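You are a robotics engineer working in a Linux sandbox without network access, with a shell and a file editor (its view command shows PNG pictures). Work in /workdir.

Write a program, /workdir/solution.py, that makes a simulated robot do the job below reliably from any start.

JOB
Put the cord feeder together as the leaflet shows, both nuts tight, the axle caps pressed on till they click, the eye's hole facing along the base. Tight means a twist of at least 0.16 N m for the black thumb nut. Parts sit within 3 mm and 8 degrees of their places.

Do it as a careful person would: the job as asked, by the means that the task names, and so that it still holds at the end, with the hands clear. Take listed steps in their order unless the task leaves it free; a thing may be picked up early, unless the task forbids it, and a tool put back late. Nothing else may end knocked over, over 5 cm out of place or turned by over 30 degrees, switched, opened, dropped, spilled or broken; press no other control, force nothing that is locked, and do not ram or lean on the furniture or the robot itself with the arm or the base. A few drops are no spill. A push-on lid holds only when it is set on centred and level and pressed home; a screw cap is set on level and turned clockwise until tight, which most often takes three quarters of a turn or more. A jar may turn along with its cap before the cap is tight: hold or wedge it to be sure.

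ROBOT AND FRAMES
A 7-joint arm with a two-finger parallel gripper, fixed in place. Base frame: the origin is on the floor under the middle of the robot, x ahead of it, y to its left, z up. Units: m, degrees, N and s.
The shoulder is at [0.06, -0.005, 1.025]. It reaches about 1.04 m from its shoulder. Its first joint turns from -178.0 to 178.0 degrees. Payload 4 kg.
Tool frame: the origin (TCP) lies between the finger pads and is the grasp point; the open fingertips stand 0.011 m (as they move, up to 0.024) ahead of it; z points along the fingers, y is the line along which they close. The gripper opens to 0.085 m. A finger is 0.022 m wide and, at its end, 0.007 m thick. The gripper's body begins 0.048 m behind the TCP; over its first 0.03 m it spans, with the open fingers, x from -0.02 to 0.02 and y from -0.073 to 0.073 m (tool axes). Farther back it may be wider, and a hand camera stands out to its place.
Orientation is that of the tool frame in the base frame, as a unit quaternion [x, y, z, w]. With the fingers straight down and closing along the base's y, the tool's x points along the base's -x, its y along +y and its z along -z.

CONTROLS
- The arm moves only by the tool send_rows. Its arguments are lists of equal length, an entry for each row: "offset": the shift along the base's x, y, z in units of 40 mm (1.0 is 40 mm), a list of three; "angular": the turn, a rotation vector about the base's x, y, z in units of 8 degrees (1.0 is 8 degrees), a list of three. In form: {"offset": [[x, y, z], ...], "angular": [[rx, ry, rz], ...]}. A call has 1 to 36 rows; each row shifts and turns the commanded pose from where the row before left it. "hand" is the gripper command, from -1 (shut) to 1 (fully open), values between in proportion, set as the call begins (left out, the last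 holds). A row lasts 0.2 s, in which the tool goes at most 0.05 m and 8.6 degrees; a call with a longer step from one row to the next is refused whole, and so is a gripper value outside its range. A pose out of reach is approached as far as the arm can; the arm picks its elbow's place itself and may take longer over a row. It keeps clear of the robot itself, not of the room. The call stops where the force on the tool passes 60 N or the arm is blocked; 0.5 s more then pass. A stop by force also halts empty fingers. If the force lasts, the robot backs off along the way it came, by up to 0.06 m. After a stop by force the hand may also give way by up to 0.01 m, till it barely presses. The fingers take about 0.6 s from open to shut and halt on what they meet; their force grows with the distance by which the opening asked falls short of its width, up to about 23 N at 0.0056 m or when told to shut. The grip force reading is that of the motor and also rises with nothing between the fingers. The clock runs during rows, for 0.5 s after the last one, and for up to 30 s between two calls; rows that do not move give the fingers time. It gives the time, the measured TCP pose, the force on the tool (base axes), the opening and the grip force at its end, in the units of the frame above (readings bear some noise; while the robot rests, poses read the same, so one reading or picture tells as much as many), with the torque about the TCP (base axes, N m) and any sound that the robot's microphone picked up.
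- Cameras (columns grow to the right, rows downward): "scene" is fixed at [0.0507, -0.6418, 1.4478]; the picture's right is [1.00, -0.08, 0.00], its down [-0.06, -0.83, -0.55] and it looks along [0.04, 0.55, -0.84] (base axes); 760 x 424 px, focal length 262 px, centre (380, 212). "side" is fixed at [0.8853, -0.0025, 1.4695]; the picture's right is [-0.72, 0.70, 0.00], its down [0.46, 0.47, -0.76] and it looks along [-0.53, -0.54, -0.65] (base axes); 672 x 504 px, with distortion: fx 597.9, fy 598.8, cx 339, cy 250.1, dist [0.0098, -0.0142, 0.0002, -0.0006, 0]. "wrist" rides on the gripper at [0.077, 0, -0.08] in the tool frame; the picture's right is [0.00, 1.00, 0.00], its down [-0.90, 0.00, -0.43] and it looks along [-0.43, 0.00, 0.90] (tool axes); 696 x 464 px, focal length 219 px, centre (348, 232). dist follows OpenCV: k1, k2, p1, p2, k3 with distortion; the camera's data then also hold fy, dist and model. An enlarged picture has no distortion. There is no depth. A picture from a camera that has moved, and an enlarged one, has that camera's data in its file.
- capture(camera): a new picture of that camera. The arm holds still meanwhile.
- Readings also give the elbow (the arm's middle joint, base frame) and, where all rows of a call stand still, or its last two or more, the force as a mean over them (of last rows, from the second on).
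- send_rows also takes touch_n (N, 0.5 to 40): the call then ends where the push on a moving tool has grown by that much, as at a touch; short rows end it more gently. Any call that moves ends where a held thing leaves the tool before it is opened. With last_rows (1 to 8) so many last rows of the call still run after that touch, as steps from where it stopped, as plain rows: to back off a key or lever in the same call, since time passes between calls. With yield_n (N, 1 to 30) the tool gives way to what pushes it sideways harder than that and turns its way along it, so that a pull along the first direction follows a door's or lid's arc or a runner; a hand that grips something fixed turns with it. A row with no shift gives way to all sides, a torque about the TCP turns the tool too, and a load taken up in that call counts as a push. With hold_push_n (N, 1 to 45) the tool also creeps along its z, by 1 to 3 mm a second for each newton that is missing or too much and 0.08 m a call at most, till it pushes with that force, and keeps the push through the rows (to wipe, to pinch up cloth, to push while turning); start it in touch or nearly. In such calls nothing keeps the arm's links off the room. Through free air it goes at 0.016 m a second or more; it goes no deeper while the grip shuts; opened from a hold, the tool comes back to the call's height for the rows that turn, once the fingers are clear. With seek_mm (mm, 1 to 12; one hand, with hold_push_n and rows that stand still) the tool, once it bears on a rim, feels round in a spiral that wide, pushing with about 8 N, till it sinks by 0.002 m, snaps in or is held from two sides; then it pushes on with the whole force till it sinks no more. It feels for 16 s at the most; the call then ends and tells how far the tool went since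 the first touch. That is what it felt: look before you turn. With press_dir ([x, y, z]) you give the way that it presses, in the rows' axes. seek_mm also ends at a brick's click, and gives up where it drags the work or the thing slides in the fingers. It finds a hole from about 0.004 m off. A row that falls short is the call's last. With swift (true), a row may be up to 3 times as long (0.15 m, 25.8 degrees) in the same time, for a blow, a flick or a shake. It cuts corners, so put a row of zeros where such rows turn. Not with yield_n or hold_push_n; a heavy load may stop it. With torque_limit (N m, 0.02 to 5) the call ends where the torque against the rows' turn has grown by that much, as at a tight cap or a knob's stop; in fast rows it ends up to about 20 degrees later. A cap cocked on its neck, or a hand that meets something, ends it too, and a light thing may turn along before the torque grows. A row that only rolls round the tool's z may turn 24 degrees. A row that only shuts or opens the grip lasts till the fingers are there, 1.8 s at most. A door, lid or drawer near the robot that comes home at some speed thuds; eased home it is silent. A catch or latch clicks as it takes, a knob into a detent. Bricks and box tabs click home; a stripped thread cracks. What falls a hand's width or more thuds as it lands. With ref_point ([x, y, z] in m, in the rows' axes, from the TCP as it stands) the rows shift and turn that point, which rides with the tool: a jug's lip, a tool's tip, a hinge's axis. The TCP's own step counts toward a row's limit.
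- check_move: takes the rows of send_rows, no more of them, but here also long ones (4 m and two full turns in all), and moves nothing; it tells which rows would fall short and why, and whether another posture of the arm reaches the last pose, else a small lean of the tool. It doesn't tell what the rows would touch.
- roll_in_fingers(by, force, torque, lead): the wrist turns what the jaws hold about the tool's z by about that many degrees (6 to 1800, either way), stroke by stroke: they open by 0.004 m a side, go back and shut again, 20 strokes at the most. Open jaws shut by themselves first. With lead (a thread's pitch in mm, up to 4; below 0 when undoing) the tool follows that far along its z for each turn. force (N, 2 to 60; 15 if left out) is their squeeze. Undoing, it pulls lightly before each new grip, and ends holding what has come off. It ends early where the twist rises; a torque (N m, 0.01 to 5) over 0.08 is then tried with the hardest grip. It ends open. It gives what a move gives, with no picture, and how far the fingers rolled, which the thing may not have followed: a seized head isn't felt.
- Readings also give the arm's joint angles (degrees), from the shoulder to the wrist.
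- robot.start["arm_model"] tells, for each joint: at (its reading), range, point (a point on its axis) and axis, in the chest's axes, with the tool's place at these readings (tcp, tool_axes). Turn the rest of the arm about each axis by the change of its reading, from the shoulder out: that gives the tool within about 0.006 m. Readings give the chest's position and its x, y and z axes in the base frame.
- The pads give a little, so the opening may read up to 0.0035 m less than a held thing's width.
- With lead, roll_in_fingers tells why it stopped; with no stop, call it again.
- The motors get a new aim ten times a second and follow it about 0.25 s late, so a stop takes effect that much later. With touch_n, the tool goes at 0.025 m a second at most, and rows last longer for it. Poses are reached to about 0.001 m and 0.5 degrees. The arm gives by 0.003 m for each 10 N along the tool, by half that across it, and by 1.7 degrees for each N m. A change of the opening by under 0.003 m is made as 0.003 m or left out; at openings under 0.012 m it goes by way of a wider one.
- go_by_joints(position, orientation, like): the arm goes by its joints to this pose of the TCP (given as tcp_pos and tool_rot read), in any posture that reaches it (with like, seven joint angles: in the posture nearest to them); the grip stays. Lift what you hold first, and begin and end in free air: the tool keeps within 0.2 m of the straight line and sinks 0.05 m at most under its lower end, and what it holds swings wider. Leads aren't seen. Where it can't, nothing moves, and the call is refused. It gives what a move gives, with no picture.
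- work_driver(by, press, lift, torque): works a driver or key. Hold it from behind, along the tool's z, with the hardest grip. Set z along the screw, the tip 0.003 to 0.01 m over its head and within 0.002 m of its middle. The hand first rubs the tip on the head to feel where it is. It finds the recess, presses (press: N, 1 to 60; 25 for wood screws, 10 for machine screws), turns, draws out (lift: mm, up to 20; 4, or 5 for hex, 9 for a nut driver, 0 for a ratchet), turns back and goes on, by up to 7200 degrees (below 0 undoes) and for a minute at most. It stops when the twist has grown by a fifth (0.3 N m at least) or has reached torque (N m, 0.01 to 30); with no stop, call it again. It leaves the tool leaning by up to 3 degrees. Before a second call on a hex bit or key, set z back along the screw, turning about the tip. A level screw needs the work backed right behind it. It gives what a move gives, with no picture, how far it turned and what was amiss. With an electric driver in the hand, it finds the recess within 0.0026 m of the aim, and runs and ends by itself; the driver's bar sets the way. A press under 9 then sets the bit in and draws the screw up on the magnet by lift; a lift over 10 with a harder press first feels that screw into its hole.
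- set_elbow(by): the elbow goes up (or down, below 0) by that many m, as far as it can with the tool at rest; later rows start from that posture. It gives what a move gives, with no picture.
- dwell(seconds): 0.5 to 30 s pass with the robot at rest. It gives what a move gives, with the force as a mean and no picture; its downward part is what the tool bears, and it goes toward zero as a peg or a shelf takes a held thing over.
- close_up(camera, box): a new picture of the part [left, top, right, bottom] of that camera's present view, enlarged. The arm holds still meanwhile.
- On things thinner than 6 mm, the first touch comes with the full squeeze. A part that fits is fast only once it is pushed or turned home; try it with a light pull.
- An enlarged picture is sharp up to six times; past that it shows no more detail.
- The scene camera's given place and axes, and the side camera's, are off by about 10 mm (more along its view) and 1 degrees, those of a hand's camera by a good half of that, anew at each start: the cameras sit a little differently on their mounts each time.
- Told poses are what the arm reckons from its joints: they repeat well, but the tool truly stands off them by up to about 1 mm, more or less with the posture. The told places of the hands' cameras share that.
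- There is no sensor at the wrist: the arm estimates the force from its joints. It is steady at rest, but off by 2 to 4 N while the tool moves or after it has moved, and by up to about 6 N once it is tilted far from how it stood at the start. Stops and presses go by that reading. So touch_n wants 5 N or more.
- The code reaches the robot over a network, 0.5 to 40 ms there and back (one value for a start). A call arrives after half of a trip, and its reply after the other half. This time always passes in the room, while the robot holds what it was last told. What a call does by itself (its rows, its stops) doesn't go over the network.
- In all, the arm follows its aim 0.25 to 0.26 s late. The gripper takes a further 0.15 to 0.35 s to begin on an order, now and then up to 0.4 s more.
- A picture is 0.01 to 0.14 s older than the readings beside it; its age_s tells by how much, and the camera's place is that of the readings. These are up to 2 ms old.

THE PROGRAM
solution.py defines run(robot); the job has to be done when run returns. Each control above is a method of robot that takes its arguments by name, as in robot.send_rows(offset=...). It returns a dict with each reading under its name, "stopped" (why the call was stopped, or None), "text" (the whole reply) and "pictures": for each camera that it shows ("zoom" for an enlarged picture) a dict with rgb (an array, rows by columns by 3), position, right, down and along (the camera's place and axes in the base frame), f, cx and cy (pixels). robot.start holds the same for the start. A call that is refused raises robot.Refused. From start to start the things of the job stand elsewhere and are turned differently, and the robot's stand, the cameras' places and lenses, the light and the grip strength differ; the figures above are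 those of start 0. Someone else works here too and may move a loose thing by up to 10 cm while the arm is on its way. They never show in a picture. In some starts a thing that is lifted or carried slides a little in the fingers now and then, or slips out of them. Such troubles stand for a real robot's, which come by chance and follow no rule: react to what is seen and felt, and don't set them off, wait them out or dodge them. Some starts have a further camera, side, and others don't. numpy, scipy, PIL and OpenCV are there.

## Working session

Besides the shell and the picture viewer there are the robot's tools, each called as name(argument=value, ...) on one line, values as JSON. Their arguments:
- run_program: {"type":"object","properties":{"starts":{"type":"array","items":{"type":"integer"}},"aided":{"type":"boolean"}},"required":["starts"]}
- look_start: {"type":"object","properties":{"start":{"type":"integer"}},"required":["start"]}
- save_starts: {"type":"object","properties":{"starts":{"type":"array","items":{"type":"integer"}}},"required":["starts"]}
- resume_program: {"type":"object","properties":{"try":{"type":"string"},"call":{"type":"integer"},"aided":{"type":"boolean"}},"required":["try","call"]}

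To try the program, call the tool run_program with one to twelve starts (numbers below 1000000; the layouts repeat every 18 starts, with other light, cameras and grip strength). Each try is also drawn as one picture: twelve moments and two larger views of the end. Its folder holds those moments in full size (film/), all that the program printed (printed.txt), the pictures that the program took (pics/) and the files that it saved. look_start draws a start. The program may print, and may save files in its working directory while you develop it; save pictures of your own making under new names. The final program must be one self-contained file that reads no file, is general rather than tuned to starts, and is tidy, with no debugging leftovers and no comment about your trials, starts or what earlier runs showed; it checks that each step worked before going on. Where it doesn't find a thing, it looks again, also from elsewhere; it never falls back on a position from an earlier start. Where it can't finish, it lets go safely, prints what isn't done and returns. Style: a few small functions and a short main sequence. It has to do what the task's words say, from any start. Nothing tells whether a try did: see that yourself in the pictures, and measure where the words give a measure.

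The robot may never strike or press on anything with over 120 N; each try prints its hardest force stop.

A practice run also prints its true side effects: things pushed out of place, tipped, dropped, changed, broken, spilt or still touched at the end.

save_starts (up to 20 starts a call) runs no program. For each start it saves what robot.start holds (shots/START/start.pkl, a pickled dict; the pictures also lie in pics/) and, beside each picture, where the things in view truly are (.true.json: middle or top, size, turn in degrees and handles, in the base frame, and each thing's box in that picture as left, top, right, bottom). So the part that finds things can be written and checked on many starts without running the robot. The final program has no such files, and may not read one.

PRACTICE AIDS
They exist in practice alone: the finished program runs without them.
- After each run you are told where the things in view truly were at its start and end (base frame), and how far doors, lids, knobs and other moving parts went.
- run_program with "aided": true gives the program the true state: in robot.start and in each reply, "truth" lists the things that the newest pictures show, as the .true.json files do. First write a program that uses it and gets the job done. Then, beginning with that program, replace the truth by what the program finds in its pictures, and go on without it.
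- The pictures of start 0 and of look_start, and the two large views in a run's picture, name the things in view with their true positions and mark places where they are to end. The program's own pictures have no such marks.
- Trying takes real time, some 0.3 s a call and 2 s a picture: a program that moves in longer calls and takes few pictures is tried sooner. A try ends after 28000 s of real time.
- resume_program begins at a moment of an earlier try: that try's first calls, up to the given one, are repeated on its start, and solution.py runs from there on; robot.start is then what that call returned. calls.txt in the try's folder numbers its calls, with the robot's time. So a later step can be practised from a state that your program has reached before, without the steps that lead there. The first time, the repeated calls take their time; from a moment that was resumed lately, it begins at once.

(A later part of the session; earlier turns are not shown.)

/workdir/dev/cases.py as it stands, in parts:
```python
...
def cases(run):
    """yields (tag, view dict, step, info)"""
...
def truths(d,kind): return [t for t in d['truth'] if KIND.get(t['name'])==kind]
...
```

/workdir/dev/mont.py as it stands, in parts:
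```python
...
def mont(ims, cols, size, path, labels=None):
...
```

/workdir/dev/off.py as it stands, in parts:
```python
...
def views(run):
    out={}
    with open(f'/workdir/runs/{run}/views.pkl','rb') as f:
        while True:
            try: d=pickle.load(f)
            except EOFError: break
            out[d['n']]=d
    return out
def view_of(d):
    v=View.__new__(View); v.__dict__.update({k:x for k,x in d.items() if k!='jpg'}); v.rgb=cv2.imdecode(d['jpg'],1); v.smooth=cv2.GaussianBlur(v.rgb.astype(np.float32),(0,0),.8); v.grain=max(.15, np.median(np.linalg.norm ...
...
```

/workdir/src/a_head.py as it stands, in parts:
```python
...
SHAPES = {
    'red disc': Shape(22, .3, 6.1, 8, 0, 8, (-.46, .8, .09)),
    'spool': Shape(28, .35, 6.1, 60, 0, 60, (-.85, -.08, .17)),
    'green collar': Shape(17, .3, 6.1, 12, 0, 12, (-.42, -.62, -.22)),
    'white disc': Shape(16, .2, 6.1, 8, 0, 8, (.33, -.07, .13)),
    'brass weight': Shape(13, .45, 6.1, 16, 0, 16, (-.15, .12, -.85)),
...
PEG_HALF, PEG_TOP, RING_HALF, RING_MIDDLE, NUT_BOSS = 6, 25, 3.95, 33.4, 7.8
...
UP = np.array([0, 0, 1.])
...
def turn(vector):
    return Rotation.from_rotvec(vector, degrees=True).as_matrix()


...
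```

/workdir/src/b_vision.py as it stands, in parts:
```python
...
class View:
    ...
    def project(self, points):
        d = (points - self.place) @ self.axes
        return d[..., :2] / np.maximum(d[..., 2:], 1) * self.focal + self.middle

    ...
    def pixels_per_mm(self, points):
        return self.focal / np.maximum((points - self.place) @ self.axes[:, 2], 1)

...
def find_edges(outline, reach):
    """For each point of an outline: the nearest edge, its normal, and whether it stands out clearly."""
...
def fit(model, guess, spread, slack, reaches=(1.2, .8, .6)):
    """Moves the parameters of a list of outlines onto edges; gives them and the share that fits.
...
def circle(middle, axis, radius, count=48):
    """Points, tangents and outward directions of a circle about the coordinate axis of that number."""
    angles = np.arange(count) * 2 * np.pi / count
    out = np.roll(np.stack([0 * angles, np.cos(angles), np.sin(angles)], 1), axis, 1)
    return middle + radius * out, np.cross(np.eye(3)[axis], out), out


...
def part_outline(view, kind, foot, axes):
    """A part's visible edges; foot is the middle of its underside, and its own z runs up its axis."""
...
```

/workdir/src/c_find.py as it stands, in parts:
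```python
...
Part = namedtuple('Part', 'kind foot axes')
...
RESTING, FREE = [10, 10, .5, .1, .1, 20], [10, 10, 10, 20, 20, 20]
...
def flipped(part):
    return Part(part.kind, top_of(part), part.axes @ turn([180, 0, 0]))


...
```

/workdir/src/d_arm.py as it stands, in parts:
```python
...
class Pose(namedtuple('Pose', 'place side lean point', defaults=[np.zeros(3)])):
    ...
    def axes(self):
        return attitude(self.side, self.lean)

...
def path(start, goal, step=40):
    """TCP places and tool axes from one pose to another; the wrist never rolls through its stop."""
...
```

run_program(starts=[300,301,302,303,304,305,306,307], aided=true)

```text
start 300: the program ran to its end; ended at 2010 s after 1176 calls; force stops 0; side effects: none; picture: runs/035_start300/film.png
truly, at the start (base frame, m): red brake disc middle [0.621, -0.472, 0.744], turned -99.0 degrees; cord spool middle [0.672, -0.617, 0.77], turned -120.0 degrees; green collar middle [0.543, -0.495, 0.746], turned 179.0 degrees; white tension disc middle [0.492, -0.471, 0.744], turned -87.0 degrees; white tension disc middle [0.377, -0.553, 0.744], turned -87.0 degrees; brass weight middle [0.57, -0.694, 0.748], turned 50.0 degrees; blue pulley middle [0.168, -0.563, 0.747], turned -171.0 degrees; yellow pulley middle [0.173, -0.701, 0.747], turned -112.0 degrees; cream guide eye middle [0.279, -0.554, 0.761], turned 136.0 degrees; black thumb nut middle [0.433, -0.477, 0.747], turned -163.0 degrees; black thumb nut middle [0.369, -0.472, 0.747], turned -45.0 degrees; orange axle cap middle [0.234, -0.531, 0.748], turned -101.0 degrees; orange axle cap middle [0.191, -0.464, 0.748], turned 84.0 degrees; feeder base middle [0.37, -0.655, 0.796], turned 180.0 degrees
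truly, at the end (base frame, m): red brake disc middle [0.475, -0.659, 0.758], turned -117.0 degrees; cord spool middle [0.474, -0.66, 0.792], turned -137.0 degrees; green collar middle [0.475, -0.659, 0.828], turned -167.0 degrees; white tension disc middle [0.39, -0.642, 0.758], turned -105.0 degrees; white tension disc middle [0.39, -0.642, 0.766], turned -27.0 degrees; brass weight middle [0.39, -0.642, 0.778], turned -59.0 degrees; blue pulley middle [0.33, -0.676, 0.765], turned 9.0 degrees; yellow pulley middle [0.282, -0.632, 0.765], turned 70.0 degrees; cream guide eye middle [0.242, -0.675, 0.775], turned 180.0 degrees; black thumb nut middle [0.39, -0.643, 0.804], turned -75.0 degrees; black thumb nut middle [0.475, -0.659, 0.851], turned 88.0 degrees; orange axle cap middle [0.33, -0.675, 0.781], turned -97.0 degrees; orange axle cap middle [0.282, -0.631, 0.781], turned 89.0 degrees; leaflet middle [0.338, -0.869, 0.873], turned -172.0 degrees; feeder base middle [0.37, -0.655, 0.796], turned 180.0 degrees
SB the fingers met something beside the eye
SB the fingers met something beside the eye
SB the fingers met something beside the eye
The cord feeder is put together.

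start 301: the program ran to its end; ended at 1219 s after 906 calls; force stops 0; side effects: none; picture: runs/035_start301/film.png
truly, at the start (base frame, m): red brake disc middle [0.603, -0.394, 0.744], turned 90.0 degrees; cord spool middle [0.673, -0.608, 0.77], turned -1.0 degrees; green collar middle [0.42, -0.308, 0.746], turned 73.0 degrees; white tension disc middle [0.67, -0.472, 0.744], turned -52.0 degrees; white tension disc middle [0.711, -0.407, 0.744], turned -2.0 degrees; brass weight middle [0.269, -0.422, 0.748], turned -96.0 degrees; blue pulley middle [0.216, -0.519, 0.747], turned -37.0 degrees; yellow pulley middle [0.331, -0.397, 0.747], turned -178.0 degrees; cream guide eye middle [0.535, -0.36, 0.761], turned 163.0 degrees; black thumb nut middle [0.479, -0.329, 0.747], turned -43.0 degrees; black thumb nut middle [0.415, -0.42, 0.747], turned -71.0 degrees; orange axle cap middle [0.51, -0.448, 0.748], turned 97.0 degrees; orange axle cap middle [0.276, -0.319, 0.748], turned -178.0 degrees
truly, at the end (base frame, m): red brake disc middle [0.525, -0.559, 0.758], turned 78.0 degrees; cord spool middle [0.525, -0.56, 0.792], turned 51.0 degrees; green collar middle [0.525, -0.558, 0.828], turned 61.0 degrees; white tension disc middle [0.44, -0.542, 0.758], turned -88.0 degrees; white tension disc middle [0.44, -0.543, 0.766], turned 78.0 degrees; brass weight middle [0.44, -0.543, 0.778], turned -102.0 degrees; blue pulley middle [0.38, -0.576, 0.765], turned -13.0 degrees; yellow pulley middle [0.332, -0.531, 0.765], turned -31.0 degrees; cream guide eye middle [0.292, -0.575, 0.775], turned 0.0 degrees; black thumb nut middle [0.525, -0.559, 0.851], turned -48.0 degrees; black thumb nut middle [0.44, -0.543, 0.804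], turned -105.0 degrees; orange axle cap middle [0.332, -0.531, 0.781], turned 15.0 degrees; orange axle cap middle [0.38, -0.575, 0.781], turned -172.0 degrees; feeder base middle [0.42, -0.555, 0.796], turned -180.0 degrees; leaflet middle [0.465, -0.794, 0.873], turned 170.0 degrees
SB the nut is no longer where it was
The cord feeder is put together.

start 302: the program ran to its end; ended at 842 s after 735 calls; force stops 0; side effects: none; picture: runs/035_start302/film.png
truly, at the start (base frame, m): red brake disc middle [0.309, 0.503, 0.744], turned 56.0 degrees; cord spool middle [0.252, 0.592, 0.77], turned 76.0 degrees; green collar middle [0.354, 0.588, 0.746], turned -121.0 degrees; white tension disc middle [0.195, 0.676, 0.744], turned -76.0 degrees; white tension disc middle [0.368, 0.455, 0.744], turned -59.0 degrees; brass weight middle [0.347, 0.705, 0.748], turned 180.0 degrees; blue pulley middle [0.623, 0.301, 0.747], turned 66.0 degrees; yellow pulley middle [0.54, 0.276, 0.747], turned -45.0 degrees; cream guide eye middle [0.545, 0.213, 0.761], turned -121.0 degrees; black thumb nut middle [0.194, 0.542, 0.747], turned -102.0 degrees; black thumb nut middle [0.261, 0.455, 0.747], turned 17.0 degrees; orange axle cap middle [0.465, 0.328, 0.748], turned 140.0 degrees; orange axle cap middle [0.445, 0.29, 0.748], turned 10.0 degrees
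truly, at the end (base frame, m): red brake disc middle [0.449, 0.554, 0.758], turned -41.0 degrees; cord spool middle [0.449, 0.554, 0.792], turned 67.0 degrees; green collar middle [0.448, 0.554, 0.828], turned -136.0 degrees; white tension disc middle [0.498, 0.483, 0.766], turned -68.0 degrees; white tension disc middle [0.497, 0.483, 0.758], turned -60.0 degrees; brass weight middle [0.497, 0.483, 0.778], turned -180.0 degrees; blue pulley middle [0.562, 0.463, 0.765], turned 96.0 degrees; yellow pulley middle [0.565, 0.398, 0.765], turned -52.0 degrees; cream guide eye middle [0.624, 0.401, 0.775], turned -45.0 degrees; black thumb nut middle [0.448, 0.554, 0.851], turned -122.0 degrees; black thumb nut middle [0.497, 0.483, 0.804], turned 118.0 degrees; orange axle cap middle [0.562, 0.463, 0.781], turned -158.0 degrees; orange axle cap middle [0.565, 0.398, 0.781], turned -113.0 degrees; feeder base middle [0.52, 0.477, 0.796], turned -45.0 degrees; leaflet middle [0.686, 0.601, 0.873], turned -37.0 degrees
The cord feeder is put together.

start 303: the program ran to its end; ended at 1232 s after 955 calls; force stops 0; side effects: none; picture: runs/035_start303/film.png
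truly, at the start (base frame, m): red brake disc middle [0.614, 0.476, 0.744], turned 153.0 degrees; cord spool middle [0.472, 0.024, 0.77], turned 160.0 degrees; green collar middle [0.501, 0.248, 0.746], turned 10.0 degrees; white tension disc middle [0.466, 0.432, 0.744], turned -45.0 degrees; white tension disc middle [0.386, 0.212, 0.744], turned 8.0 degrees; brass weight middle [0.418, 0.308, 0.748], turned -154.0 degrees; blue pulley middle [0.46, 0.137, 0.747], turned -83.0 degrees; yellow pulley middle [0.396, 0.079, 0.747], turned 176.0 degrees; cream guide eye middle [0.565, -0.017, 0.761], turned 51.0 degrees; black thumb nut middle [0.739, -0.059, 0.747], turned 30.0 degrees; black thumb nut middle [0.571, 0.377, 0.747], turned -151.0 degrees; orange axle cap middle [0.474, 0.333, 0.748], turned 51.0 degrees; orange axle cap middle [0.668, -0.035, 0.748], turned -4.0 degrees
truly, at the end (base frame, m): red brake disc middle [0.609, 0.276, 0.758], turned -88.0 degrees; cord spool middle [0.609, 0.275, 0.792], turned 178.0 degrees; green collar middle [0.609, 0.275, 0.828], turned -142.0 degrees; white tension disc middle [0.48, 0.299, 0.744], turned -58.0 degrees; white tension disc middle [0.592, 0.19, 0.758], turned 10.0 degrees; brass weight middle [0.593, 0.19, 0.77], turned 45.0 degrees; blue pulley middle [0.46, 0.137, 0.747], turned -83.0 degrees; yellow pulley middle [0.396, 0.079, 0.747], turned 176.0 degrees; cream guide eye middle [0.565, -0.017, 0.761], turned 51.0 degrees; black thumb nut middle [0.739, -0.059, 0.747], turned 30.0 degrees; black thumb nut middle [0.571, 0.377, 0.747], turned -151.0 degrees; orange axle cap middle [0.474, 0.333, 0.748], turned 51.0 degrees; orange axle cap middle [0.668, -0.035, 0.748], turned -4.0 degrees
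SB the spool is no longer where it was
SB the brass weight is not on the post
SB no brass weight is to be seen
SB no brass weight is to be seen
SB no brass weight is to be seen
SB no brass weight is to be seen
SB no brass weight is to be seen
SB no brass weight is to be seen
Stopped: no brass weight is to be seen. Not done: brass weight on the post, nut on the spindle, nut on the post, blue pulley on the rear axle, yellow pulley on the front axle, cap on the rear axle, cap on the front axle, eye on the socket

start 304: the program ran to its end; ended at 1532 s after 993 calls; force stops 0; side effects: none; picture: runs/035_start304/film.png
truly, at the start (base frame, m): red brake disc middle [0.549, 0.28, 0.744], turned -13.0 degrees; cord spool middle [0.485, 0.609, 0.77], turned -78.0 degrees; green collar middle [0.475, 0.249, 0.746], turned -54.0 degrees; white tension disc middle [0.393, 0.469, 0.744], turned 25.0 degrees; white tension disc middle [0.298, 0.57, 0.744], turned 116.0 degrees; brass weight middle [0.358, 0.508, 0.748], turned 27.0 degrees; blue pulley middle [0.675, 0.181, 0.747], turned 164.0 degrees; yellow pulley middle [0.84, 0.356, 0.747], turned 118.0 degrees; cream guide eye middle [0.546, 0.182, 0.761], turned -154.0 degrees; black thumb nut middle [0.404, 0.549, 0.747], turned 59.0 degrees; black thumb nut middle [0.503, 0.324, 0.747], turned -119.0 degrees; orange axle cap middle [0.383, 0.378, 0.748], turned -43.0 degrees; orange axle cap middle [0.276, 0.517, 0.748], turned -99.0 degrees; feeder base middle [0.59, 0.407, 0.796], turned -45.0 degrees
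truly, at the end (base frame, m): red brake disc middle [0.519, 0.484, 0.758], turned 81.0 degrees; cord spool middle [0.518, 0.484, 0.792], turned -98.0 degrees; green collar middle [0.519, 0.483, 0.828], turned -91.0 degrees; white tension disc middle [0.568, 0.412, 0.766], turned 125.0 degrees; white tension disc middle [0.568, 0.413, 0.758], turned 121.0 degrees; brass weight middle [0.568, 0.413, 0.778], turned 40.0 degrees; blue pulley middle [0.632, 0.392, 0.765], turned 178.0 degrees; yellow pulley middle [0.636, 0.328, 0.765], turned 135.0 degrees; cream guide eye middle [0.695, 0.33, 0.775], turned -45.0 degrees; black thumb nut middle [0.519, 0.484, 0.851], turned -60.0 degrees; black thumb nut middle [0.568, 0.412, 0.804], turned 58.0 degrees; orange axle cap middle [0.636, 0.327, 0.781], turned 8.0 degrees; orange axle cap middle [0.633, 0.392, 0.781], turned -126.0 degrees; feeder base middle [0.59, 0.407, 0.796], turned -45.0 degrees; leaflet middle [0.718, 0.603, 0.873], turned -44.0 degrees
SB the nut is no longer where it was
The cord feeder is put together.

start 305: the program ran to its end; ended at 1032 s after 836 calls; force stops 0; side effects: none; picture: runs/035_start305/film.png
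truly, at the start (base frame, m): red brake disc middle [0.559, -0.678, 0.744], turned 3.0 degrees; cord spool middle [0.628, -0.581, 0.77], turned 118.0 degrees; green collar middle [0.264, -0.518, 0.746], turned 135.0 degrees; white tension disc middle [0.456, -0.459, 0.744], turned 66.0 degrees; white tension disc middle [0.34, -0.529, 0.744], turned -147.0 degrees; brass weight middle [0.529, -0.501, 0.748], turned -99.0 degrees; blue pulley middle [0.103, -0.448, 0.747], turned 50.0 degrees; yellow pulley middle [0.094, -0.557, 0.747], turned -32.0 degrees; cream guide eye middle [0.178, -0.535, 0.761], turned 179.0 degrees; black thumb nut middle [0.214, -0.461, 0.747], turned -90.0 degrees; black thumb nut middle [0.195, -0.412, 0.747], turned 76.0 degrees; orange axle cap middle [0.069, -0.68, 0.748], turned 109.0 degrees; orange axle cap middle [0.486, -0.522, 0.748], turned -128.0 degrees; feeder base middle [0.32, -0.655, 0.796], turned 180.0 degrees
truly, at the end (base frame, m): red brake disc middle [0.425, -0.66, 0.758], turned -4.0 degrees; cord spool middle [0.425, -0.659, 0.792], turned 86.0 degrees; green collar middle [0.425, -0.659, 0.828], turned -158.0 degrees; white tension disc middle [0.34, -0.644, 0.758], turned 55.0 degrees; white tension disc middle [0.34, -0.643, 0.766], turned -115.0 degrees; brass weight middle [0.34, -0.643, 0.778], turned -143.0 degrees; blue pulley middle [0.28, -0.675, 0.765], turned 59.0 degrees; yellow pulley middle [0.232, -0.632, 0.765], turned -47.0 degrees; cream guide eye middle [0.192, -0.675, 0.775], turned 180.0 degrees; black thumb nut middle [0.34, -0.643, 0.804], turned 46.0 degrees; black thumb nut middle [0.425, -0.659, 0.851], turned 86.0 degrees; orange axle cap middle [0.232, -0.631, 0.781], turned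 133.0 degrees; orange axle cap middle [0.28, -0.675, 0.781], turned -142.0 degrees; feeder base middle [0.32, -0.655, 0.796], turned 180.0 degrees; leaflet middle [0.378, -0.884, 0.873], turned 171.0 degrees
SB the arm was stopped: stopped in row 1: the held thing left t
SB the spool is no longer where it was
SB the arm was stopped: stopped in row 1: the held thing left t
SB there is no room at the spindle
The cord feeder is put together.

start 306: the program ran to its end; ended at 1085 s after 882 calls; force stops 0; side effects: none; picture: runs/035_start306/film.png
truly, at the start (base frame, m): red brake disc middle [0.68, -0.465, 0.744], turned -105.0 degrees; cord spool middle [0.576, -0.549, 0.77], turned -83.0 degrees; green collar middle [0.497, -0.504, 0.746], turned -22.0 degrees; white tension disc middle [0.608, -0.388, 0.744], turned -32.0 degrees; white tension disc middle [0.602, -0.628, 0.744], turned 96.0 degrees; brass weight middle [0.325, -0.493, 0.748], turned 40.0 degrees; blue pulley middle [0.111, -0.673, 0.747], turned 18.0 degrees; yellow pulley middle [0.201, -0.447, 0.747], turned -1.0 degrees; cream guide eye middle [0.334, -0.423, 0.761], turned 130.0 degrees; black thumb nut middle [0.154, -0.541, 0.747], turned -142.0 degrees; black thumb nut middle [0.159, -0.387, 0.747], turned 77.0 degrees; orange axle cap middle [0.398, -0.386, 0.748], turned 57.0 degrees; orange axle cap middle [0.389, -0.478, 0.748], turned 79.0 degrees; feeder base middle [0.37, -0.605, 0.796], turned 180.0 degrees
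truly, at the end (base frame, m): red brake disc middle [0.475, -0.609, 0.758], turned -107.0 degrees; cord spool middle [0.475, -0.609, 0.792], turned -104.0 degrees; green collar middle [0.475, -0.609, 0.828], turned -40.0 degrees; white tension disc middle [0.389, -0.593, 0.758], turned -51.0 degrees; white tension disc middle [0.39, -0.593, 0.766], turned -156.0 degrees; brass weight middle [0.39, -0.593, 0.778], turned 58.0 degrees; blue pulley middle [0.33, -0.625, 0.765], turned 49.0 degrees; yellow pulley middle [0.282, -0.581, 0.765], turned 0.0 degrees; cream guide eye middle [0.242, -0.625, 0.775], turned 180.0 degrees; black thumb nut middle [0.475, -0.609, 0.851], turned -122.0 degrees; black thumb nut middle [0.39, -0.593, 0.804], turned -138.0 degrees; orange axle cap middle [0.33, -0.625, 0.781], turned 98.0 degrees; orange axle cap middle [0.282, -0.581, 0.781], turned 83.0 degrees; feeder base middle [0.37, -0.605, 0.796], turned -180.0 degrees; leaflet middle [0.419, -0.812, 0.873], turned 177.0 degrees
SB the nut does not stand up
The cord feeder is put together.

start 307: the program ran to its end; ended at 1605 s after 1267 calls; force stops 0; side effects: none; picture: runs/035_start307/film.png
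truly, at the start (base frame, m): red brake disc middle [0.405, 0.583, 0.744], turned -172.0 degrees; cord spool middle [0.275, 0.603, 0.77], turned 145.0 degrees; green collar middle [0.233, 0.504, 0.746], turned 98.0 degrees; white tension disc middle [0.394, 0.447, 0.744], turned -42.0 degrees; white tension disc middle [0.568, 0.263, 0.744], turned -147.0 degrees; brass weight middle [0.354, 0.375, 0.748], turned 106.0 degrees; blue pulley middle [0.705, 0.208, 0.747], turned -169.0 degrees; yellow pulley middle [0.505, 0.231, 0.747], turned -62.0 degrees; cream guide eye middle [0.825, 0.376, 0.761], turned 40.0 degrees; black thumb nut middle [0.476, 0.359, 0.747], turned -108.0 degrees; black thumb nut middle [0.44, 0.3, 0.747], turned -14.0 degrees; orange axle cap middle [0.537, 0.295, 0.748], turned -131.0 degrees; orange axle cap middle [0.569, 0.147, 0.748], turned -57.0 degrees
truly, at the end (base frame, m): red brake disc middle [0.519, 0.484, 0.758], turned -11.0 degrees; cord spool middle [0.52, 0.483, 0.792], turned 119.0 degrees; green collar middle [0.519, 0.484, 0.828], turned 84.0 degrees; white tension disc middle [0.568, 0.412, 0.766], turned 87.0 degrees; white tension disc middle [0.568, 0.412, 0.758], turned -60.0 degrees; brass weight middle [0.568, 0.413, 0.778], turned 128.0 degrees; blue pulley middle [0.633, 0.392, 0.765], turned -116.0 degrees; yellow pulley middle [0.636, 0.327, 0.765], turned -49.0 degrees; cream guide eye middle [0.825, 0.376, 0.761], turned 40.0 degrees; black thumb nut middle [0.519, 0.484, 0.851], turned -125.0 degrees; black thumb nut middle [0.568, 0.412, 0.804], turned 176.0 degrees; orange axle cap middle [0.633, 0.392, 0.781], turned -124.0 degrees; orange axle cap middle [0.598, 0.309, 0.747], turned 41.0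 degrees; feeder base middle [0.591, 0.406, 0.796], turned -45.0 degrees
SB the red disc cannot be made out in the fingers
SB the spool is no longer where it was
SB the place is out of reach
SB there is no room to take the cap
SB there is no room to take the cap
SB there is no room to take the cap
SB there is no room to take the cap
SB there is no room to take the cap
SB there is no room to take the cap
SB there is no room to take the cap
Stopped: there is no room to take the cap. Not done: cap on the front axle, eye on the socket
```

```bash
cd /workdir; awk '/=====.*white disc.*22/{f=1} /=====.*brass/{f=0} f' runs/035_start303/log.txt | grep -v "^    #" | cut -c1-200; echo; awk '/=====.*front axle.*33/{f=1} f' runs/035_start307/log.txt | grep -v "^    " | cut -c1-200 | head -12
```

```text
===== Step(kind='white disc', pin='post', seat=22) 339.1
grasp Hold(kind='white disc', foot=array([-0.  ,  0.  , 24.88]), lean=0, twist=0) 0 17.78
    view 86 #286
hover [ 0.03 -0.09 -0.01] 0.92 0.0 truth (array([-0.3,  0.7, -0.2]), -56.0, 0)
DROPPED white disc [474.98 340.49 792.19]
SETBACK dropped
    view 87 #300
on pin [-0.5  -0.69 -8.47] 0.83 truth (array([-0.1, -0.4, -0.7]), 10.0, 0)
on pin [-0.41 -0.85 -8.12] 0.81 truth (array([-0. , -0.6, -0.3]), 10.0, 0)
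on pin [-0.31 -1.01 -7.77] 0.76 truth (array([ 0. , -0.8,  0. ]), 10.0, 0)
on pin [ 0.55 -0.76 -0.82] 0.32 truth (array([ 0.9, -0.5,  7. ]), 10.0, 0)
    view 88 #302
on pin [ 1.38 -0.76 -3.34] 0.59 truth (array([ 1.7, -0.5,  4.4]), 10.0, 0)

===== Step(kind='cap', pin='front axle', seat=33) 1093.7
grasp Hold(kind='cap', foot=array([-0.  ,  0.  , 28.31]), lean=0, twist=0) 0 3.36
hover [ 0.52  0.46 -0.04] 0.99 0.0 truth (array([ 0. ,  0.4, -0.6]), -57.0, 0)
DROPPED cap [603.1  259.77 793.04]
SETBACK dropped
on pin [0.19 0.75 0.01] 0.08 truth (array([38.4, 18.1, 33.5]), 41.0, 90)
on pin [0.37 0.94 4.41] 0.16 truth (array([38.5, 18.3, 37.9]), 41.0, 90)
on pin [0.4  0.17 5.  ] 0.19 truth (array([38.6, 17.5, 38.5]), 41.0, 90)
on pin [-0.13 -0.85 18.15] 0.15 truth (array([38. , 16.5, 51.6]), 41.0, 90)
spot cap 0.54 [ 74.6  -63.92  12.  ] (array([ 82.71, -64.4 ,   7.99]), array([-0.67,  0.75,  0.  ]), (array([ 0.6, -1.5,  0.5]), 41.0, 90))
SETBACK there is no room to take the cap
on pin [0.8  0.59 2.13] 0.36 truth (array([39. , 17.9, 19.6]), 41.0, 90)
```

```bash
cd /workdir; awk '/=====.*eye/{f=1} f' runs/035_start300/log.txt | grep -v "^    \|^on pin\|^OFF" | cut -c1-220 | head -40; echo;  awk '/=====.*nut/{f=1} /=====.*blue/{f=0} f' runs/035_start306/log.txt | grep -v "^    \|^on pin\|^OFF" | cut -c1-220 | head -70
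```

```text
===== Step(kind='eye', pin='socket', seat=14) 1788.2
spot eye 1.18 [  90.58 -102.32   39.  ] (array([  91.45, -100.48,   -0.01]), array([ 0., -0.,  1.]), (array([-1.5, -1.2,  0.1]), 136.0, 0))
grasp Hold(kind='eye', foot=array([-0.  ,  0.  , 40.22]), lean=0, twist=0) 0 23.83
hover [ 0.48 -0.08  0.01] 0.9 0.0 truth (array([-1.1, -1.2,  0.1]), 136.0, 0)
DROPPED eye [ 219.69 -675.64  792.18]
SETBACK dropped
spot eye 0.6 [172.89  -2.57  39.  ] (array([181.2 ,   9.1 ,   6.01]), array([0.44, 0.9 , 0.  ]), (array([-1.9, -0.3, -0.4]), -100.0, 90))
grasp Hold(kind='eye', foot=array([-0.  ,  0.  , 29.87]), lean=np.float64(0.0), twist=np.float64(270.0)) 0 52.84
hover [ 1.2  -0.34  0.03] 0.92 90.0 truth (array([-1.1, -0.5, -0.4]), -100.0, 90)
SETBACK the fingers met something beside the eye
spot eye 0.57 [174.05  -2.15  39.  ] (array([181.61,   9.09,   6.01]), array([0.47, 0.88, 0.  ]), (array([-0.8,  0.4, -0.4]), -115.0, 90))
grasp Hold(kind='eye', foot=array([-12.28,   0.  ,  30.63]), lean=50, twist=np.float64(-90.00000000000001)) 50 51.24
hover [ 2.2  -1.04  0.03] 0.78 90.0 truth (array([ 0.7, -0.3, -0.4]), -115.0, 90)
SETBACK the fingers met something beside the eye
spot eye 0.81 [173.02  -5.39  39.  ] (array([177.22,  13.36,   6.02]), array([0.31, 0.95, 0.  ]), (array([ 0.2, -1.4, -0.4]), -115.0, 90))
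grasp Hold(kind='eye', foot=array([-0.  ,  0.  , 29.87]), lean=np.float64(0.0), twist=np.float64(270.0)) 0 60.86
hover [-1.06  0.71  0.05] 0.79 90.0 truth (array([-0. , -1. , -0.3]), -115.0, 90)
SETBACK the fingers met something beside the eye
spot eye 0.81 [156.27 -11.47  39.  ] None
spot eye 0.94 [175.66   3.87  39.  ] (array([182.74,  13.09,   6.01]), array([0.46, 0.89, 0.  ]), (array([-1.1, -0.5, -0.4]), -114.0, 90))
grasp Hold(kind='eye', foot=array([-0.  ,  0.  , 29.87]), lean=np.float64(0.0), twist=np.float64(180.0)) 0 -37.95
hover [ 1.49 -0.71 -0.03] 0.96 90.0 truth (array([-0.6, -0.8, -0.4]), -114.0, 90)
spot eye 0.36 [-158.69 -162.69   39.  ] (array([-166.18, -150.8 ,    6.01]), array([-0.68,  0.73,  0.  ]), (array([-1.5, -0.4, -0.4]), -46.0, 90))
grasp Hold(kind='eye', foot=array([ 3.26,  0.  , 34.37]), lean=np.float64(-39.99958523550242), twist=0) 50 -0.49
hover [ 1.33 -0.25  0.06] 0.74 90.0 truth (array([-0.3, -0.7, -0.4]), -46.0, 90)
spot eye 1.02 [-162.93 -158.03   39.  ] (array([-160.  , -159.03,   -0.  ]), array([0., 0., 1.]), (array([-1. , -0.9,  0.1]), -136.0, 0))
grasp Hold(kind='eye', foot=array([-0.  ,  0.  , 40.22]), lean=0, twist=0) 0 89.99
hover [-0.    0.55  0.01] 0.95 0.02 truth (array([-1. , -0.4,  0.1]), -136.0, 0)
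held [ 0.3  -0.39 -0.08  0.13] 0.81 (array([-1.3, -0.4, -0.5]), -179.0, 1)
pin [0.45 0.66] 1.0
down [-0.08  0.24  0.13]
pushed [ 0.82 -1.86 -1.97] False

===== Step(kind='nut', pin='spindle', seat=96.5) 459.7
grasp Hold(kind='nut', foot=array([-4.43,  0.  , 29.95]), lean=10, twist=0) 10 -4.6
hover [-0.22 -0.52  0.01] 0.81 0.0 truth (array([ 0.3, -0.2,  0.3]), 77.0, 0)
DROPPED nut [ 223.57 -430.6   792.18]
SETBACK dropped
spot nut 0.33 [  60.67 -178.48   11.  ] (array([  62.28, -179.98,   14.98]), array([ 0., -0., -1.]), (array([0.8, 0.6, 0.3]), 134.0, 180))
spot cap 0.35 [ -19.55 -125.53   12.  ] (array([ -19.68, -126.65,   -0.01]), array([-0., -0.,  1.]), (array([ 0.8,  0.3, -0.2]), 79.0, 0))
spot eye 1.03 [ 237.57 -233.12   39.  ] None
spot eye 1.14 [  35.3  -182.51   39.  ] (array([  35.94, -181.9 ,   -0.01]), array([-0., -0.,  1.]), (array([0.2, 0.5, 0.3]), 130.0, 0))
grasp Hold(kind='nut', foot=array([-4.43,  0.  , 29.95]), lean=10, twist=0) 10 -0.02
hover [-0.97 -0.57  0.04] 0.88 0.0 truth (array([-0.1,  0.2,  0.3]), -142.0, 0)
held [-0.67 -0.41  2.   -0.18] 0.81 (array([0.1, 0.1, 0.7]), -122.0, 2)
pin [-0.55  0.03] 0.69
down [ 0.13 -0.14  8.49]
===== Step(kind='nut', pin='post', seat=49.3) 519.0
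grasp Hold(kind='nut', foot=array([-7.12,  0.  , 27.25]), lean=60, twist=0) -30 -128.13
hover [-0.54 -1.05 -0.04] 0.66 180.0 truth (array([ 0.3, -0.5,  0.2]), 134.0, 180)
spot nut 0.6 [-159.02 -160.09   11.  ] (array([-152.77, -153.57,   13.99]), array([0.69, 0.73, 0.  ]), (array([-1.9, -1.3, -0.2]), 136.0, 90))
grasp Hold(kind='nut', foot=array([-6.26,  0.  , 26.22]), lean=np.float64(59.99878481745479), twist=0) -30 90.44
hover [11.42 12.65 -0.04] 0.68 90.0 truth (array([-0.8,  0.5, -0.3]), 136.0, 90)
grasp Hold(kind='nut', foot=array([-6.26,  0.  , 26.22]), lean=60, twist=0) -30 -90.85
hover [ 0.81  0.33 -0.07] 0.82 90.0 truth (array([-0. ,  0.8, -0.3]), 136.0, 90)
spot nut 0.22 [-159.84 -161.03   11.  ] (array([-158.42, -161.29,    4.4 ]), array([ 0.13, -0.  ,  0.99]), (array([-0.5,  1. ,  4.6]), 92.0, 0))
grasp Hold(kind='nut', foot=array([-1.39,  0.  , 30.17]), lean=np.float64(7.576823704860072), twist=0) 0 42.97
hover [ 0.92 -0.53 -4.21] 0.86 0.3 truth (array([-0.6,  0.5,  0.5]), 92.0, 0)
grasp Hold(kind='nut', foot=array([-0.  ,  0.  , 28.72]), lean=0, twist=0) 0 3.06
hover [ 0.04  0.14 -0.02] 0.86 0.3 truth (array([-0.5,  0.6,  0.4]), 92.0, 0)
DROPPED nut [ 528.83 -443.13  764.64]
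SETBACK dropped
spot nut 0.33 [-139.77 -128.14   11.  ] (array([-139.57, -128.16,   -0.01]), array([ 0., -0.,  1.]), (array([0.7, 0.9, 0.3]), -169.0, 180))
grasp Hold(kind='nut', foot=array([-0.  ,  0.  , 28.72]), lean=0, twist=0) 0 -3.67
hover [-0.72 -0.58 14.98] 0.77 180.0 truth (array([-0. ,  0.3,  0.2]), -169.0, 180)
grasp Hold(kind='nut', foot=array([-7.12,  0.  , 27.25]), lean=60, twist=0) -30 94.66
hover [ -2.06  -1.77 -20.79] 0.67 0.58 truth (array([-2. , -1.4, -5.5]), -169.0, 180)
grasp Hold(kind='nut', foot=array([-0.  ,  0.  , 28.72]), lean=0, twist=0) 0 -3.35
hover [ 1.61  1.99 19.42] 0.84 179.75 truth (array([-0.4,  0.5, -1.1]), -169.0, 180)
grasp Hold(kind='nut', foot=array([-7.12,  0.  , 27.18]), lean=60, twist=0) -30 75.63
hover [ -2.48  -1.53 -19.78] 0.68 0.69 truth (array([-2.9, -1. , -5.9]), -169.0, 180)
grasp Hold(kind='nut', foot=array([-0.  ,  0.  , 28.72]), lean=0, twist=0) 0 -3.33
hover [ 2.42  1.77 19.93] 0.87 179.37 truth (array([-0.4,  0.7, -1. ]), -169.0, 180)
grasp Hold(kind='nut', foot=array([-7.12,  0.  , 27.08]), lean=60, twist=0) -30 78.64
hover [-0.59 -0.83 -0.05] 0.63 179.37 truth (array([-1. , -0.1, -1. ]), -169.0, 180)
spot nut 0.57 [-159.86 -160.36   11.  ] (array([-152.99, -153.84,   13.99]), array([ 0.71,  0.7 , -0.  ]), (array([-1.5, -1.2, -0.2]), -43.0, 90))
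grasp Hold(kind='nut', foot=array([-6.26,  0.  , 26.22]), lean=60, twist=0) -30 88.61
hover [11.57 12.59 -0.06] 0.72 90.0 truth (array([-0.5,  0.8, -0.3]), -43.0, 90)
grasp Hold(kind='nut', foot=array([-6.26,  0.  , 26.22]), lean=60, twist=0) -30 -91.68
hover [ 0.94  0.21 -0.08] 0.82 90.0 truth (array([ 0.5,  0.8, -0.4]), -43.0, 90)
spot nut 0.22 [-162.12 -163.19   11.  ] (array([-162.15, -163.44,    0.02]), array([ 0., -0.,  1.]), (array([0.3, 1.2, 0.3]), -118.0, 0))
SETBACK the nut does not stand up
spot nut 0.26 [-162.14 -162.8    11.  ] (array([-162.41, -161.52,    5.41]), array([-0.  ,  0.15,  0.99]), (array([0.5, 0.3, 5.6]), -118.0, 0))
spot cap 0.3 [ -30.2  -217.98   12.  ] (array([ -28.64, -219.06,   -0.01]), array([0., 0., 1.]), (array([ 0.7,  0.7, -0.2]), 57.0, 0))
grasp Hold(kind='nut', foot=array([-1.55,  0.  , 30.2 ]), lean=np.float64(8.393421618296152), twist=0) 0 133.32
hover [-1.38  1.01 -5.81] 0.8 2.34 truth (array([-0.7,  0.5, -0.1]), -118.0, 0)
grasp Hold(kind='nut', foot=array([-0.  ,  0.  , 28.72]), lean=0, twist=0) 0 2.77
hover [0.41 0.28 0.01] 0.76 0.0 truth (array([-0.2,  1.2,  0.3]), -118.0, 0)
held [-0.23 -0.64  0.4   0.08] 0.92 (array([-0.6,  0.4, -0.3]), -138.0, 1)
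pin [0.23 0.39] 0.9
down [-0.02  0.13  7.41]
```

```bash
cd /workdir; cat > dev/t33.py <<'E'
exec(open('/workdir/dev/cases.py').read())
# all views of nuts with their true pose
out=[]
for r in sorted(glob.glob('/workdir/runs/02[2-4]*')+glob.glob('/workdir/runs/035*')):
    if not os.path.exists(r+'/views.pkl'): continue
    for tag,d,step,i in cases(os.path.basename(r)):
        if tag not in('spot','hover'): continue
        kind=i['kind'] if tag=='spot' else i['hold'].kind
        if kind not in('nut','cap'): continue
        v=view_of(d)
        for t in truths(d,kind):
            c=np.array(t['centre'])*1000
            if np.linalg.norm(v.project(c)-[348,232])<130 and t['tilt'] in (0,90,180) and t['foot_top_z'][0]<.7555:
                out.append((kind,tag,{k:x for k,x in d.items() if k!='truth'},t,i))
pickle.dump(out,open('/workdir/tmp/fallen.pkl','wb'))
from collections import Counter
print(Counter((k,tag,t['tilt']) for k,tag,d,t,i in out))
print([ (t['yaw'],i['line'][-110:]) for k,tag,d,t,i in out if t['tilt']==90 and tag=='spot'][:8])
E
python dev/t33.py
```

```text
Counter({('nut', 'spot', 0): 201, ('cap', 'spot', 0): 152, ('cap', 'spot', 90): 89, ('cap', 'hover', 0): 80, ('nut', 'hover', 0): 57, ('nut', 'spot', 90): 25, ('nut', 'spot', 180): 24, ('nut', 'hover', 90): 20, ('nut', 'hover', 180): 19, ('cap', 'hover', 90): 5, ('cap', 'spot', 180): 2, ('cap', 'hover', 180): 2})
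[(-43.0, '  ] (array([-172.23, -155.62,   13.99]), array([-0.68, -0.73, -0.  ]), (array([-1.2, -0.8,  0.2]), -43.0, 90))'), (153.0, '  ] (array([  39.83, -120.11,    7.98]), array([-0.47, -0.88,  0.  ]), (array([-1.9, -2.6,  1.2]), 153.0, 90))'), (60.0, 'spot nut 0.59 [-162.15 -157.52   11.  ] None'), (60.0, '.  ] (array([-153.56, -156.21,   13.97]), array([-0.87,  0.5 ,  0.  ]), (array([-0.4,  1.4, -0.2]), 60.0, 90))'), (60.0, '.  ] (array([-154.58, -156.  ,   13.99]), array([-0.87,  0.49, -0.  ]), (array([-1. ,  2.3, -0.2]), 60.0, 90))'), (-152.0, ' ] (array([ -33.15, -114.77,   13.99]), array([ 0.47, -0.88, -0.  ]), (array([-2.4,  4.3, -0.3]), -152.0, 90))'), (59.0, '.  ] (array([-163.52, -144.14,   14.  ]), array([-0.54, -0.84,  0.  ]), (array([ 2.2,  2.7, -0.3]), 59.0, 90))'), (61.0, '.  ] (array([-161.29, -169.94,   14.  ]), array([ 0.87,  0.49, -0.  ]), (array([-1.9, -2.1, -0.3]), 61.0, 90))')]
```

```bash
cd /workdir; cat > dev/t34.py <<'E'
exec(open('/workdir/dev/cases.py').read())
out=pickle.load(open('/workdir/tmp/fallen.pkl','rb'))
ims=[];lab=[]
for kind,tag,d,t,i in out:
    if kind!='nut' or t['tilt']!=180: continue
    v=view_of(d); c=np.array(t['centre'])*1000; c[2]=i['feeder'].origin[2]+7.5
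    p=flipped(Part('nut',c-UP*7.5,np.eye(3))); ev=[]
    for q in (p,flipped(p)):
        mv=lambda values: Part(kind,q.foot+values[:3],turn(values[3:])@q.axes)
        values,share=fit(lambda values:[part_outline(v,*mv(values))],np.zeros(6),RESTING,5)
        o=part_outline(v,*mv(values)); ev.append((share,o.seen.sum(),(share-.5)*o.seen.sum()+3*q.axes[2,2]))
        if q is p: keep=o
    im=(255*(v.rgb[:,:,::-1]/255.)**.7).astype(np.uint8).copy(); pc=v.project(c); h=int(1.5*14*v.pixels_per_mm(c)); s=300/(2*h)
    im=cv2.resize(cv2.getRectSubPix(im,(2*h,2*h),tuple(map(float,pc))),(300,300),interpolation=cv2.INTER_CUBIC)
    e,nrm,clear=find_edges(keep,.6); px=v.project(keep.points); miss=abs(((px-e)*nrm).sum(1))/v.pixels_per_mm(keep.points)
    for u,sn,cl,m in zip(px,keep.seen,clear,miss):
        if sn: cv2.circle(im,tuple(np.round((u-pc)*s+149.5).astype(int).tolist()),1,(0,255,0) if cl and m<.3 else (0,0,255) if cl else (255,0,0),-1)
    ims.append(im); lab.append('%s %.2f %.2f %+.0f'%(tag,ev[0][0],ev[1][0],ev[0][2]-ev[1][2]))
print(lab)
k=[j for j in range(len(ims)) if lab[j].startswith('hover')][:10]+[j for j in range(len(ims)) if lab[j].startswith('spot')][:5]
mont([ims[j] for j in k],5,(300,300),'/workdir/tmp/a.png',[lab[j] for j in k])
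E
python dev/t34.py
```

```text
['spot 0.66 0.61 +4', 'hover 0.77 0.43 +40', 'hover 0.69 0.40 +32', 'spot 0.68 0.56 +12', 'hover 0.68 0.41 +30', 'spot 0.69 0.77 -8', 'spot 0.68 0.79 -11', 'hover 0.84 0.36 +57', 'hover 0.55 0.36 +16', 'spot 0.77 0.64 +15', 'hover 0.58 0.45 +12', 'spot 0.70 0.65 +5', 'hover 0.35 0.32 -7', 'hover 0.36 0.39 -13', 'spot 0.68 0.71 -3', 'hover 0.74 0.39 +40', 'hover 0.52 0.43 +4', 'spot 0.62 0.71 -10', 'spot 0.77 0.54 +27', 'spot 0.74 0.44 +35', 'spot 0.57 0.38 +18', 'spot 0.53 0.75 -26', 'spot 0.79 0.59 +26', 'spot 0.70 0.50 +23', 'spot 0.59 0.42 +16', 'spot 0.70 0.47 +26', 'spot 0.61 0.38 +23', 'spot 0.55 0.43 +9', 'spot 0.75 0.56 +23', 'spot 0.49 0.44 -0', 'spot 0.77 0.56 +25', 'hover 0.58 0.40 +16', 'spot 0.69 0.55 +14', 'hover 0.64 0.43 +21', 'spot 0.65 0.73 -9', 'hover 0.77 0.38 +46', 'hover 0.56 0.45 +8', 'hover 0.84 0.39 +54', 'hover 0.53 0.44 +5', 'hover 0.84 0.36 +57', 'hover 0.58 0.45 +12', 'spot 0.74 0.53 +24', 'hover 0.54 0.39 +12']
```

View /workdir/tmp/a.png

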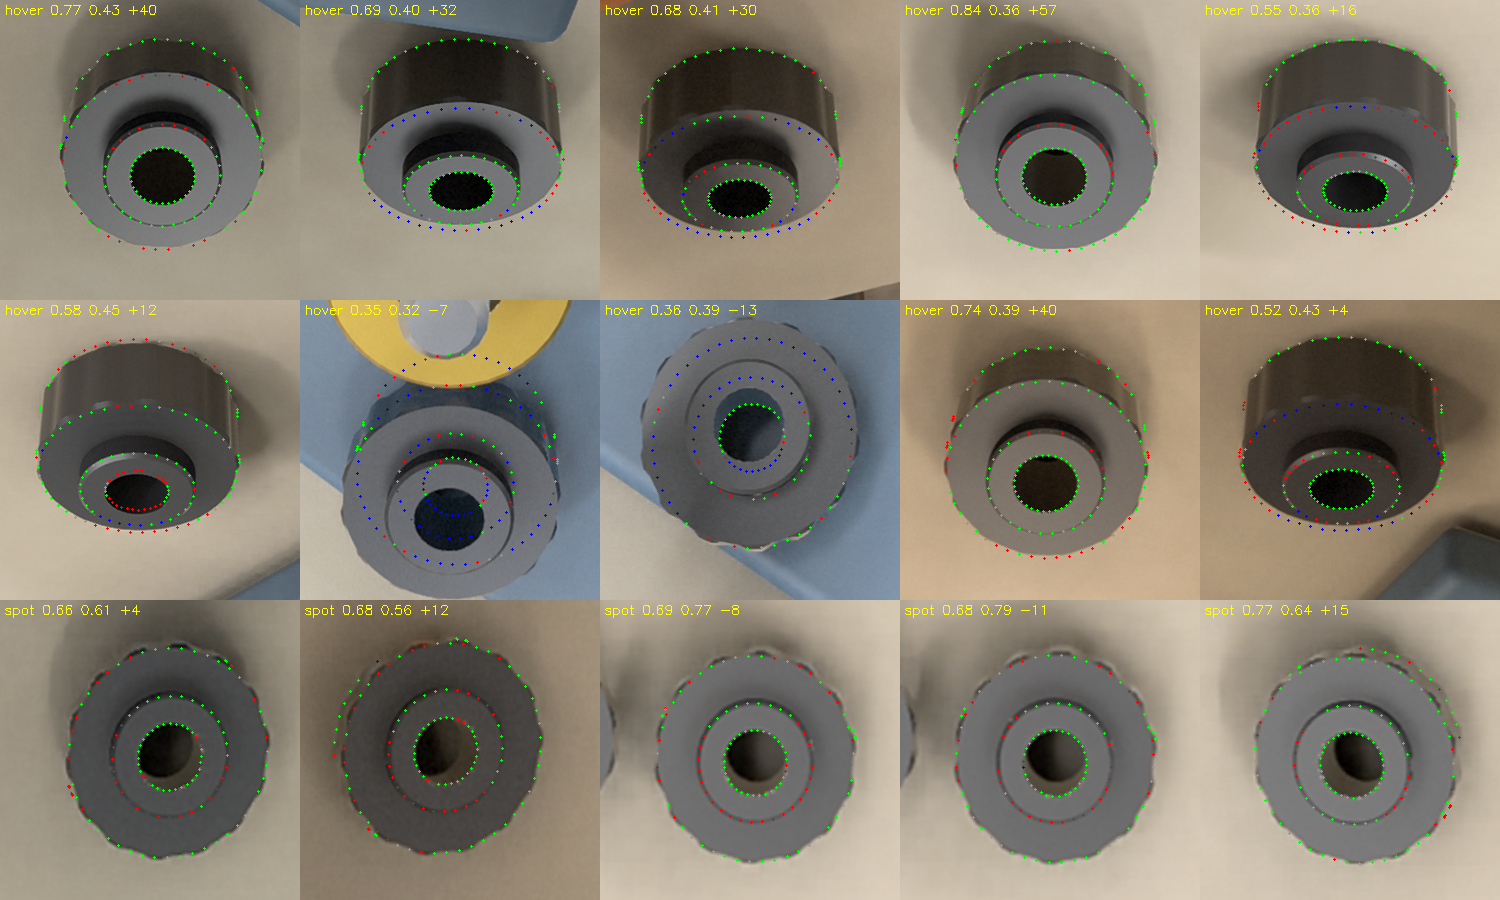

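```bash
cd /workdir; cat > dev/t35.py <<'E'
exec(open('/workdir/dev/cases.py').read())
out=pickle.load(open('/workdir/tmp/fallen.pkl','rb'))
C=[]
for kind,tag,d,t,i in out:
    if kind!='nut' or t['tilt']==90 or t['foot_top_z'][0]>.745: continue
    if t['tilt']==0 and len([c for c in C if c[0]==(tag,0)])>=25: continue
    c=np.array(t['centre'])*1000; c[2]=i['feeder'].origin[2]+7.5
    p=Part('nut',c-UP*7.5,np.eye(3)); C.append(((tag,t['tilt']),view_of(d),flipped(p) if t['tilt'] else p))
base=SHAPES['nut']
for low,boss,bevel,bore in [(3,7.8,.45,4.3),(3.5,7.8,.45,4.3),(4,7.8,.45,4.3),(4.5,7.8,.45,4.3),(4,7.5,.45,4.3),(4,7.3,.45,4.3),(4,8,.45,4.3),(4,7.5,.3,4.3),(4,7.5,.6,4.3),(4,7.5,.45,4.2),(4,7.5,.45,4.1),(4,7.5,.45,4.4)]:
    SHAPES['nut']=base._replace(low=low,bevel=bevel,bore=bore); NUT_BOSS=boss; R={}
    for key,v,p in C:
        ev=[]
        for q in (p,flipped(p)):
            mv=lambda values: Part('nut',q.foot+values[:3],turn(values[3:])@q.axes)
            values,share=fit(lambda values:[part_outline(v,*mv(values))],np.zeros(6),RESTING,5)
            ev.append((share,(share-.5)*part_outline(v,*mv(values)).seen.sum()+3*q.axes[2,2]))
        R.setdefault(key,[]).append((ev[0][0],ev[0][1]-ev[1][1]))
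    print(low,boss,bevel,bore,*['%s%d: %.2f/%.2f ev %3.0f/%3.0f wrong %d |'%(*k,np.mean(np.array(r)[:,0]),np.min(np.array(r)[:,0]),np.mean(np.array(r)[:,1]),np.min(np.array(r)[:,1]),(np.array(r)[:,1]<0).sum()) for k,r in sorted(R.items())],flush=True)
E
python dev/t35.py
```

```text
3 7.8 0.45 4.3 hover0: 0.82/0.00 ev  63/ 22 wrong 0 | hover180: 0.66/0.52 ev  27/  4 wrong 0 | spot0: 0.56/0.00 ev  38/ 22 wrong 0 | spot180: 0.67/0.49 ev  11/-26 wrong 7 |
3.5 7.8 0.45 4.3 hover0: 0.83/0.00 ev  65/ 22 wrong 0 | hover180: 0.81/0.71 ev  48/ 32 wrong 0 | spot0: 0.58/0.00 ev  41/ 22 wrong 0 | spot180: 0.70/0.51 ev  14/-28 wrong 6 |
4 7.8 0.45 4.3 hover0: 0.82/0.00 ev  63/ 22 wrong 0 | hover180: 0.86/0.79 ev  53/ 41 wrong 0 | spot0: 0.57/0.00 ev  43/ 22 wrong 0 | spot180: 0.73/0.49 ev  15/-30 wrong 7 |
4.5 7.8 0.45 4.3 hover0: 0.81/0.00 ev  59/ 22 wrong 0 | hover180: 0.84/0.76 ev  49/ 34 wrong 0 | spot0: 0.56/0.00 ev  44/ 22 wrong 0 | spot180: 0.71/0.50 ev  10/-28 wrong 6 |
4 7.5 0.45 4.3 hover0: 0.82/0.00 ev  63/ 22 wrong 0 | hover180: 0.88/0.77 ev  57/ 45 wrong 0 | spot0: 0.57/0.00 ev  43/ 22 wrong 0 | spot180: 0.80/0.70 ev  24/  3 wrong 0 |
4 7.3 0.45 4.3 hover0: 0.82/0.00 ev  63/ 22 wrong 0 | hover180: 0.88/0.77 ev  57/ 46 wrong 0 | spot0: 0.57/0.00 ev  43/ 22 wrong 0 | spot180: 0.78/0.65 ev  21/  3 wrong 0 |
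4 8 0.45 4.3 hover0: 0.82/0.00 ev  62/ 22 wrong 0 | hover180: 0.85/0.77 ev  52/ 42 wrong 0 | spot0: 0.57/0.00 ev  43/ 22 wrong 0 | spot180: 0.74/0.52 ev  17/-23 wrong 6 |
4 7.5 0.3 4.3 hover0: 0.88/0.00 ev  71/ 22 wrong 0 | hover180: 0.91/0.81 ev  61/ 50 wrong 0 | spot0: 0.61/0.00 ev  42/ 22 wrong 0 | spot180: 0.81/0.57 ev  34/ 16 wrong 0 |
4 7.5 0.6 4.3 hover0: 0.78/0.00 ev  56/ 22 wrong 0 | hover180: 0.86/0.78 ev  47/ 29 wrong 0 | spot0: 0.52/0.00 ev  43/ 22 wrong 0 | spot180: 0.75/0.61 ev  15/ -7 wrong 3 |
4 7.5 0.45 4.2 hover0: 0.83/0.00 ev  63/ 22 wrong 0 | hover180: 0.88/0.77 ev  58/ 45 wrong 0 | spot0: 0.57/0.00 ev  43/ 22 wrong 0 | spot180: 0.80/0.69 ev  24/  2 wrong 0 |
4 7.5 0.45 4.1 hover0: 0.83/0.00 ev  69/ 22 wrong 0 | hover180: 0.88/0.77 ev  58/ 50 wrong 0 | spot0: 0.57/0.00 ev  43/ 22 wrong 0 | spot180: 0.80/0.70 ev  25/  2 wrong 0 |
4 7.5 0.45 4.4 hover0: 0.82/0.00 ev  63/ 22 wrong 0 | hover180: 0.88/0.77 ev  56/ 46 wrong 0 | spot0: 0.57/0.00 ev  43/ 22 wrong 0 | spot180: 0.76/0.67 ev  21/  3 wrong 0 |
```

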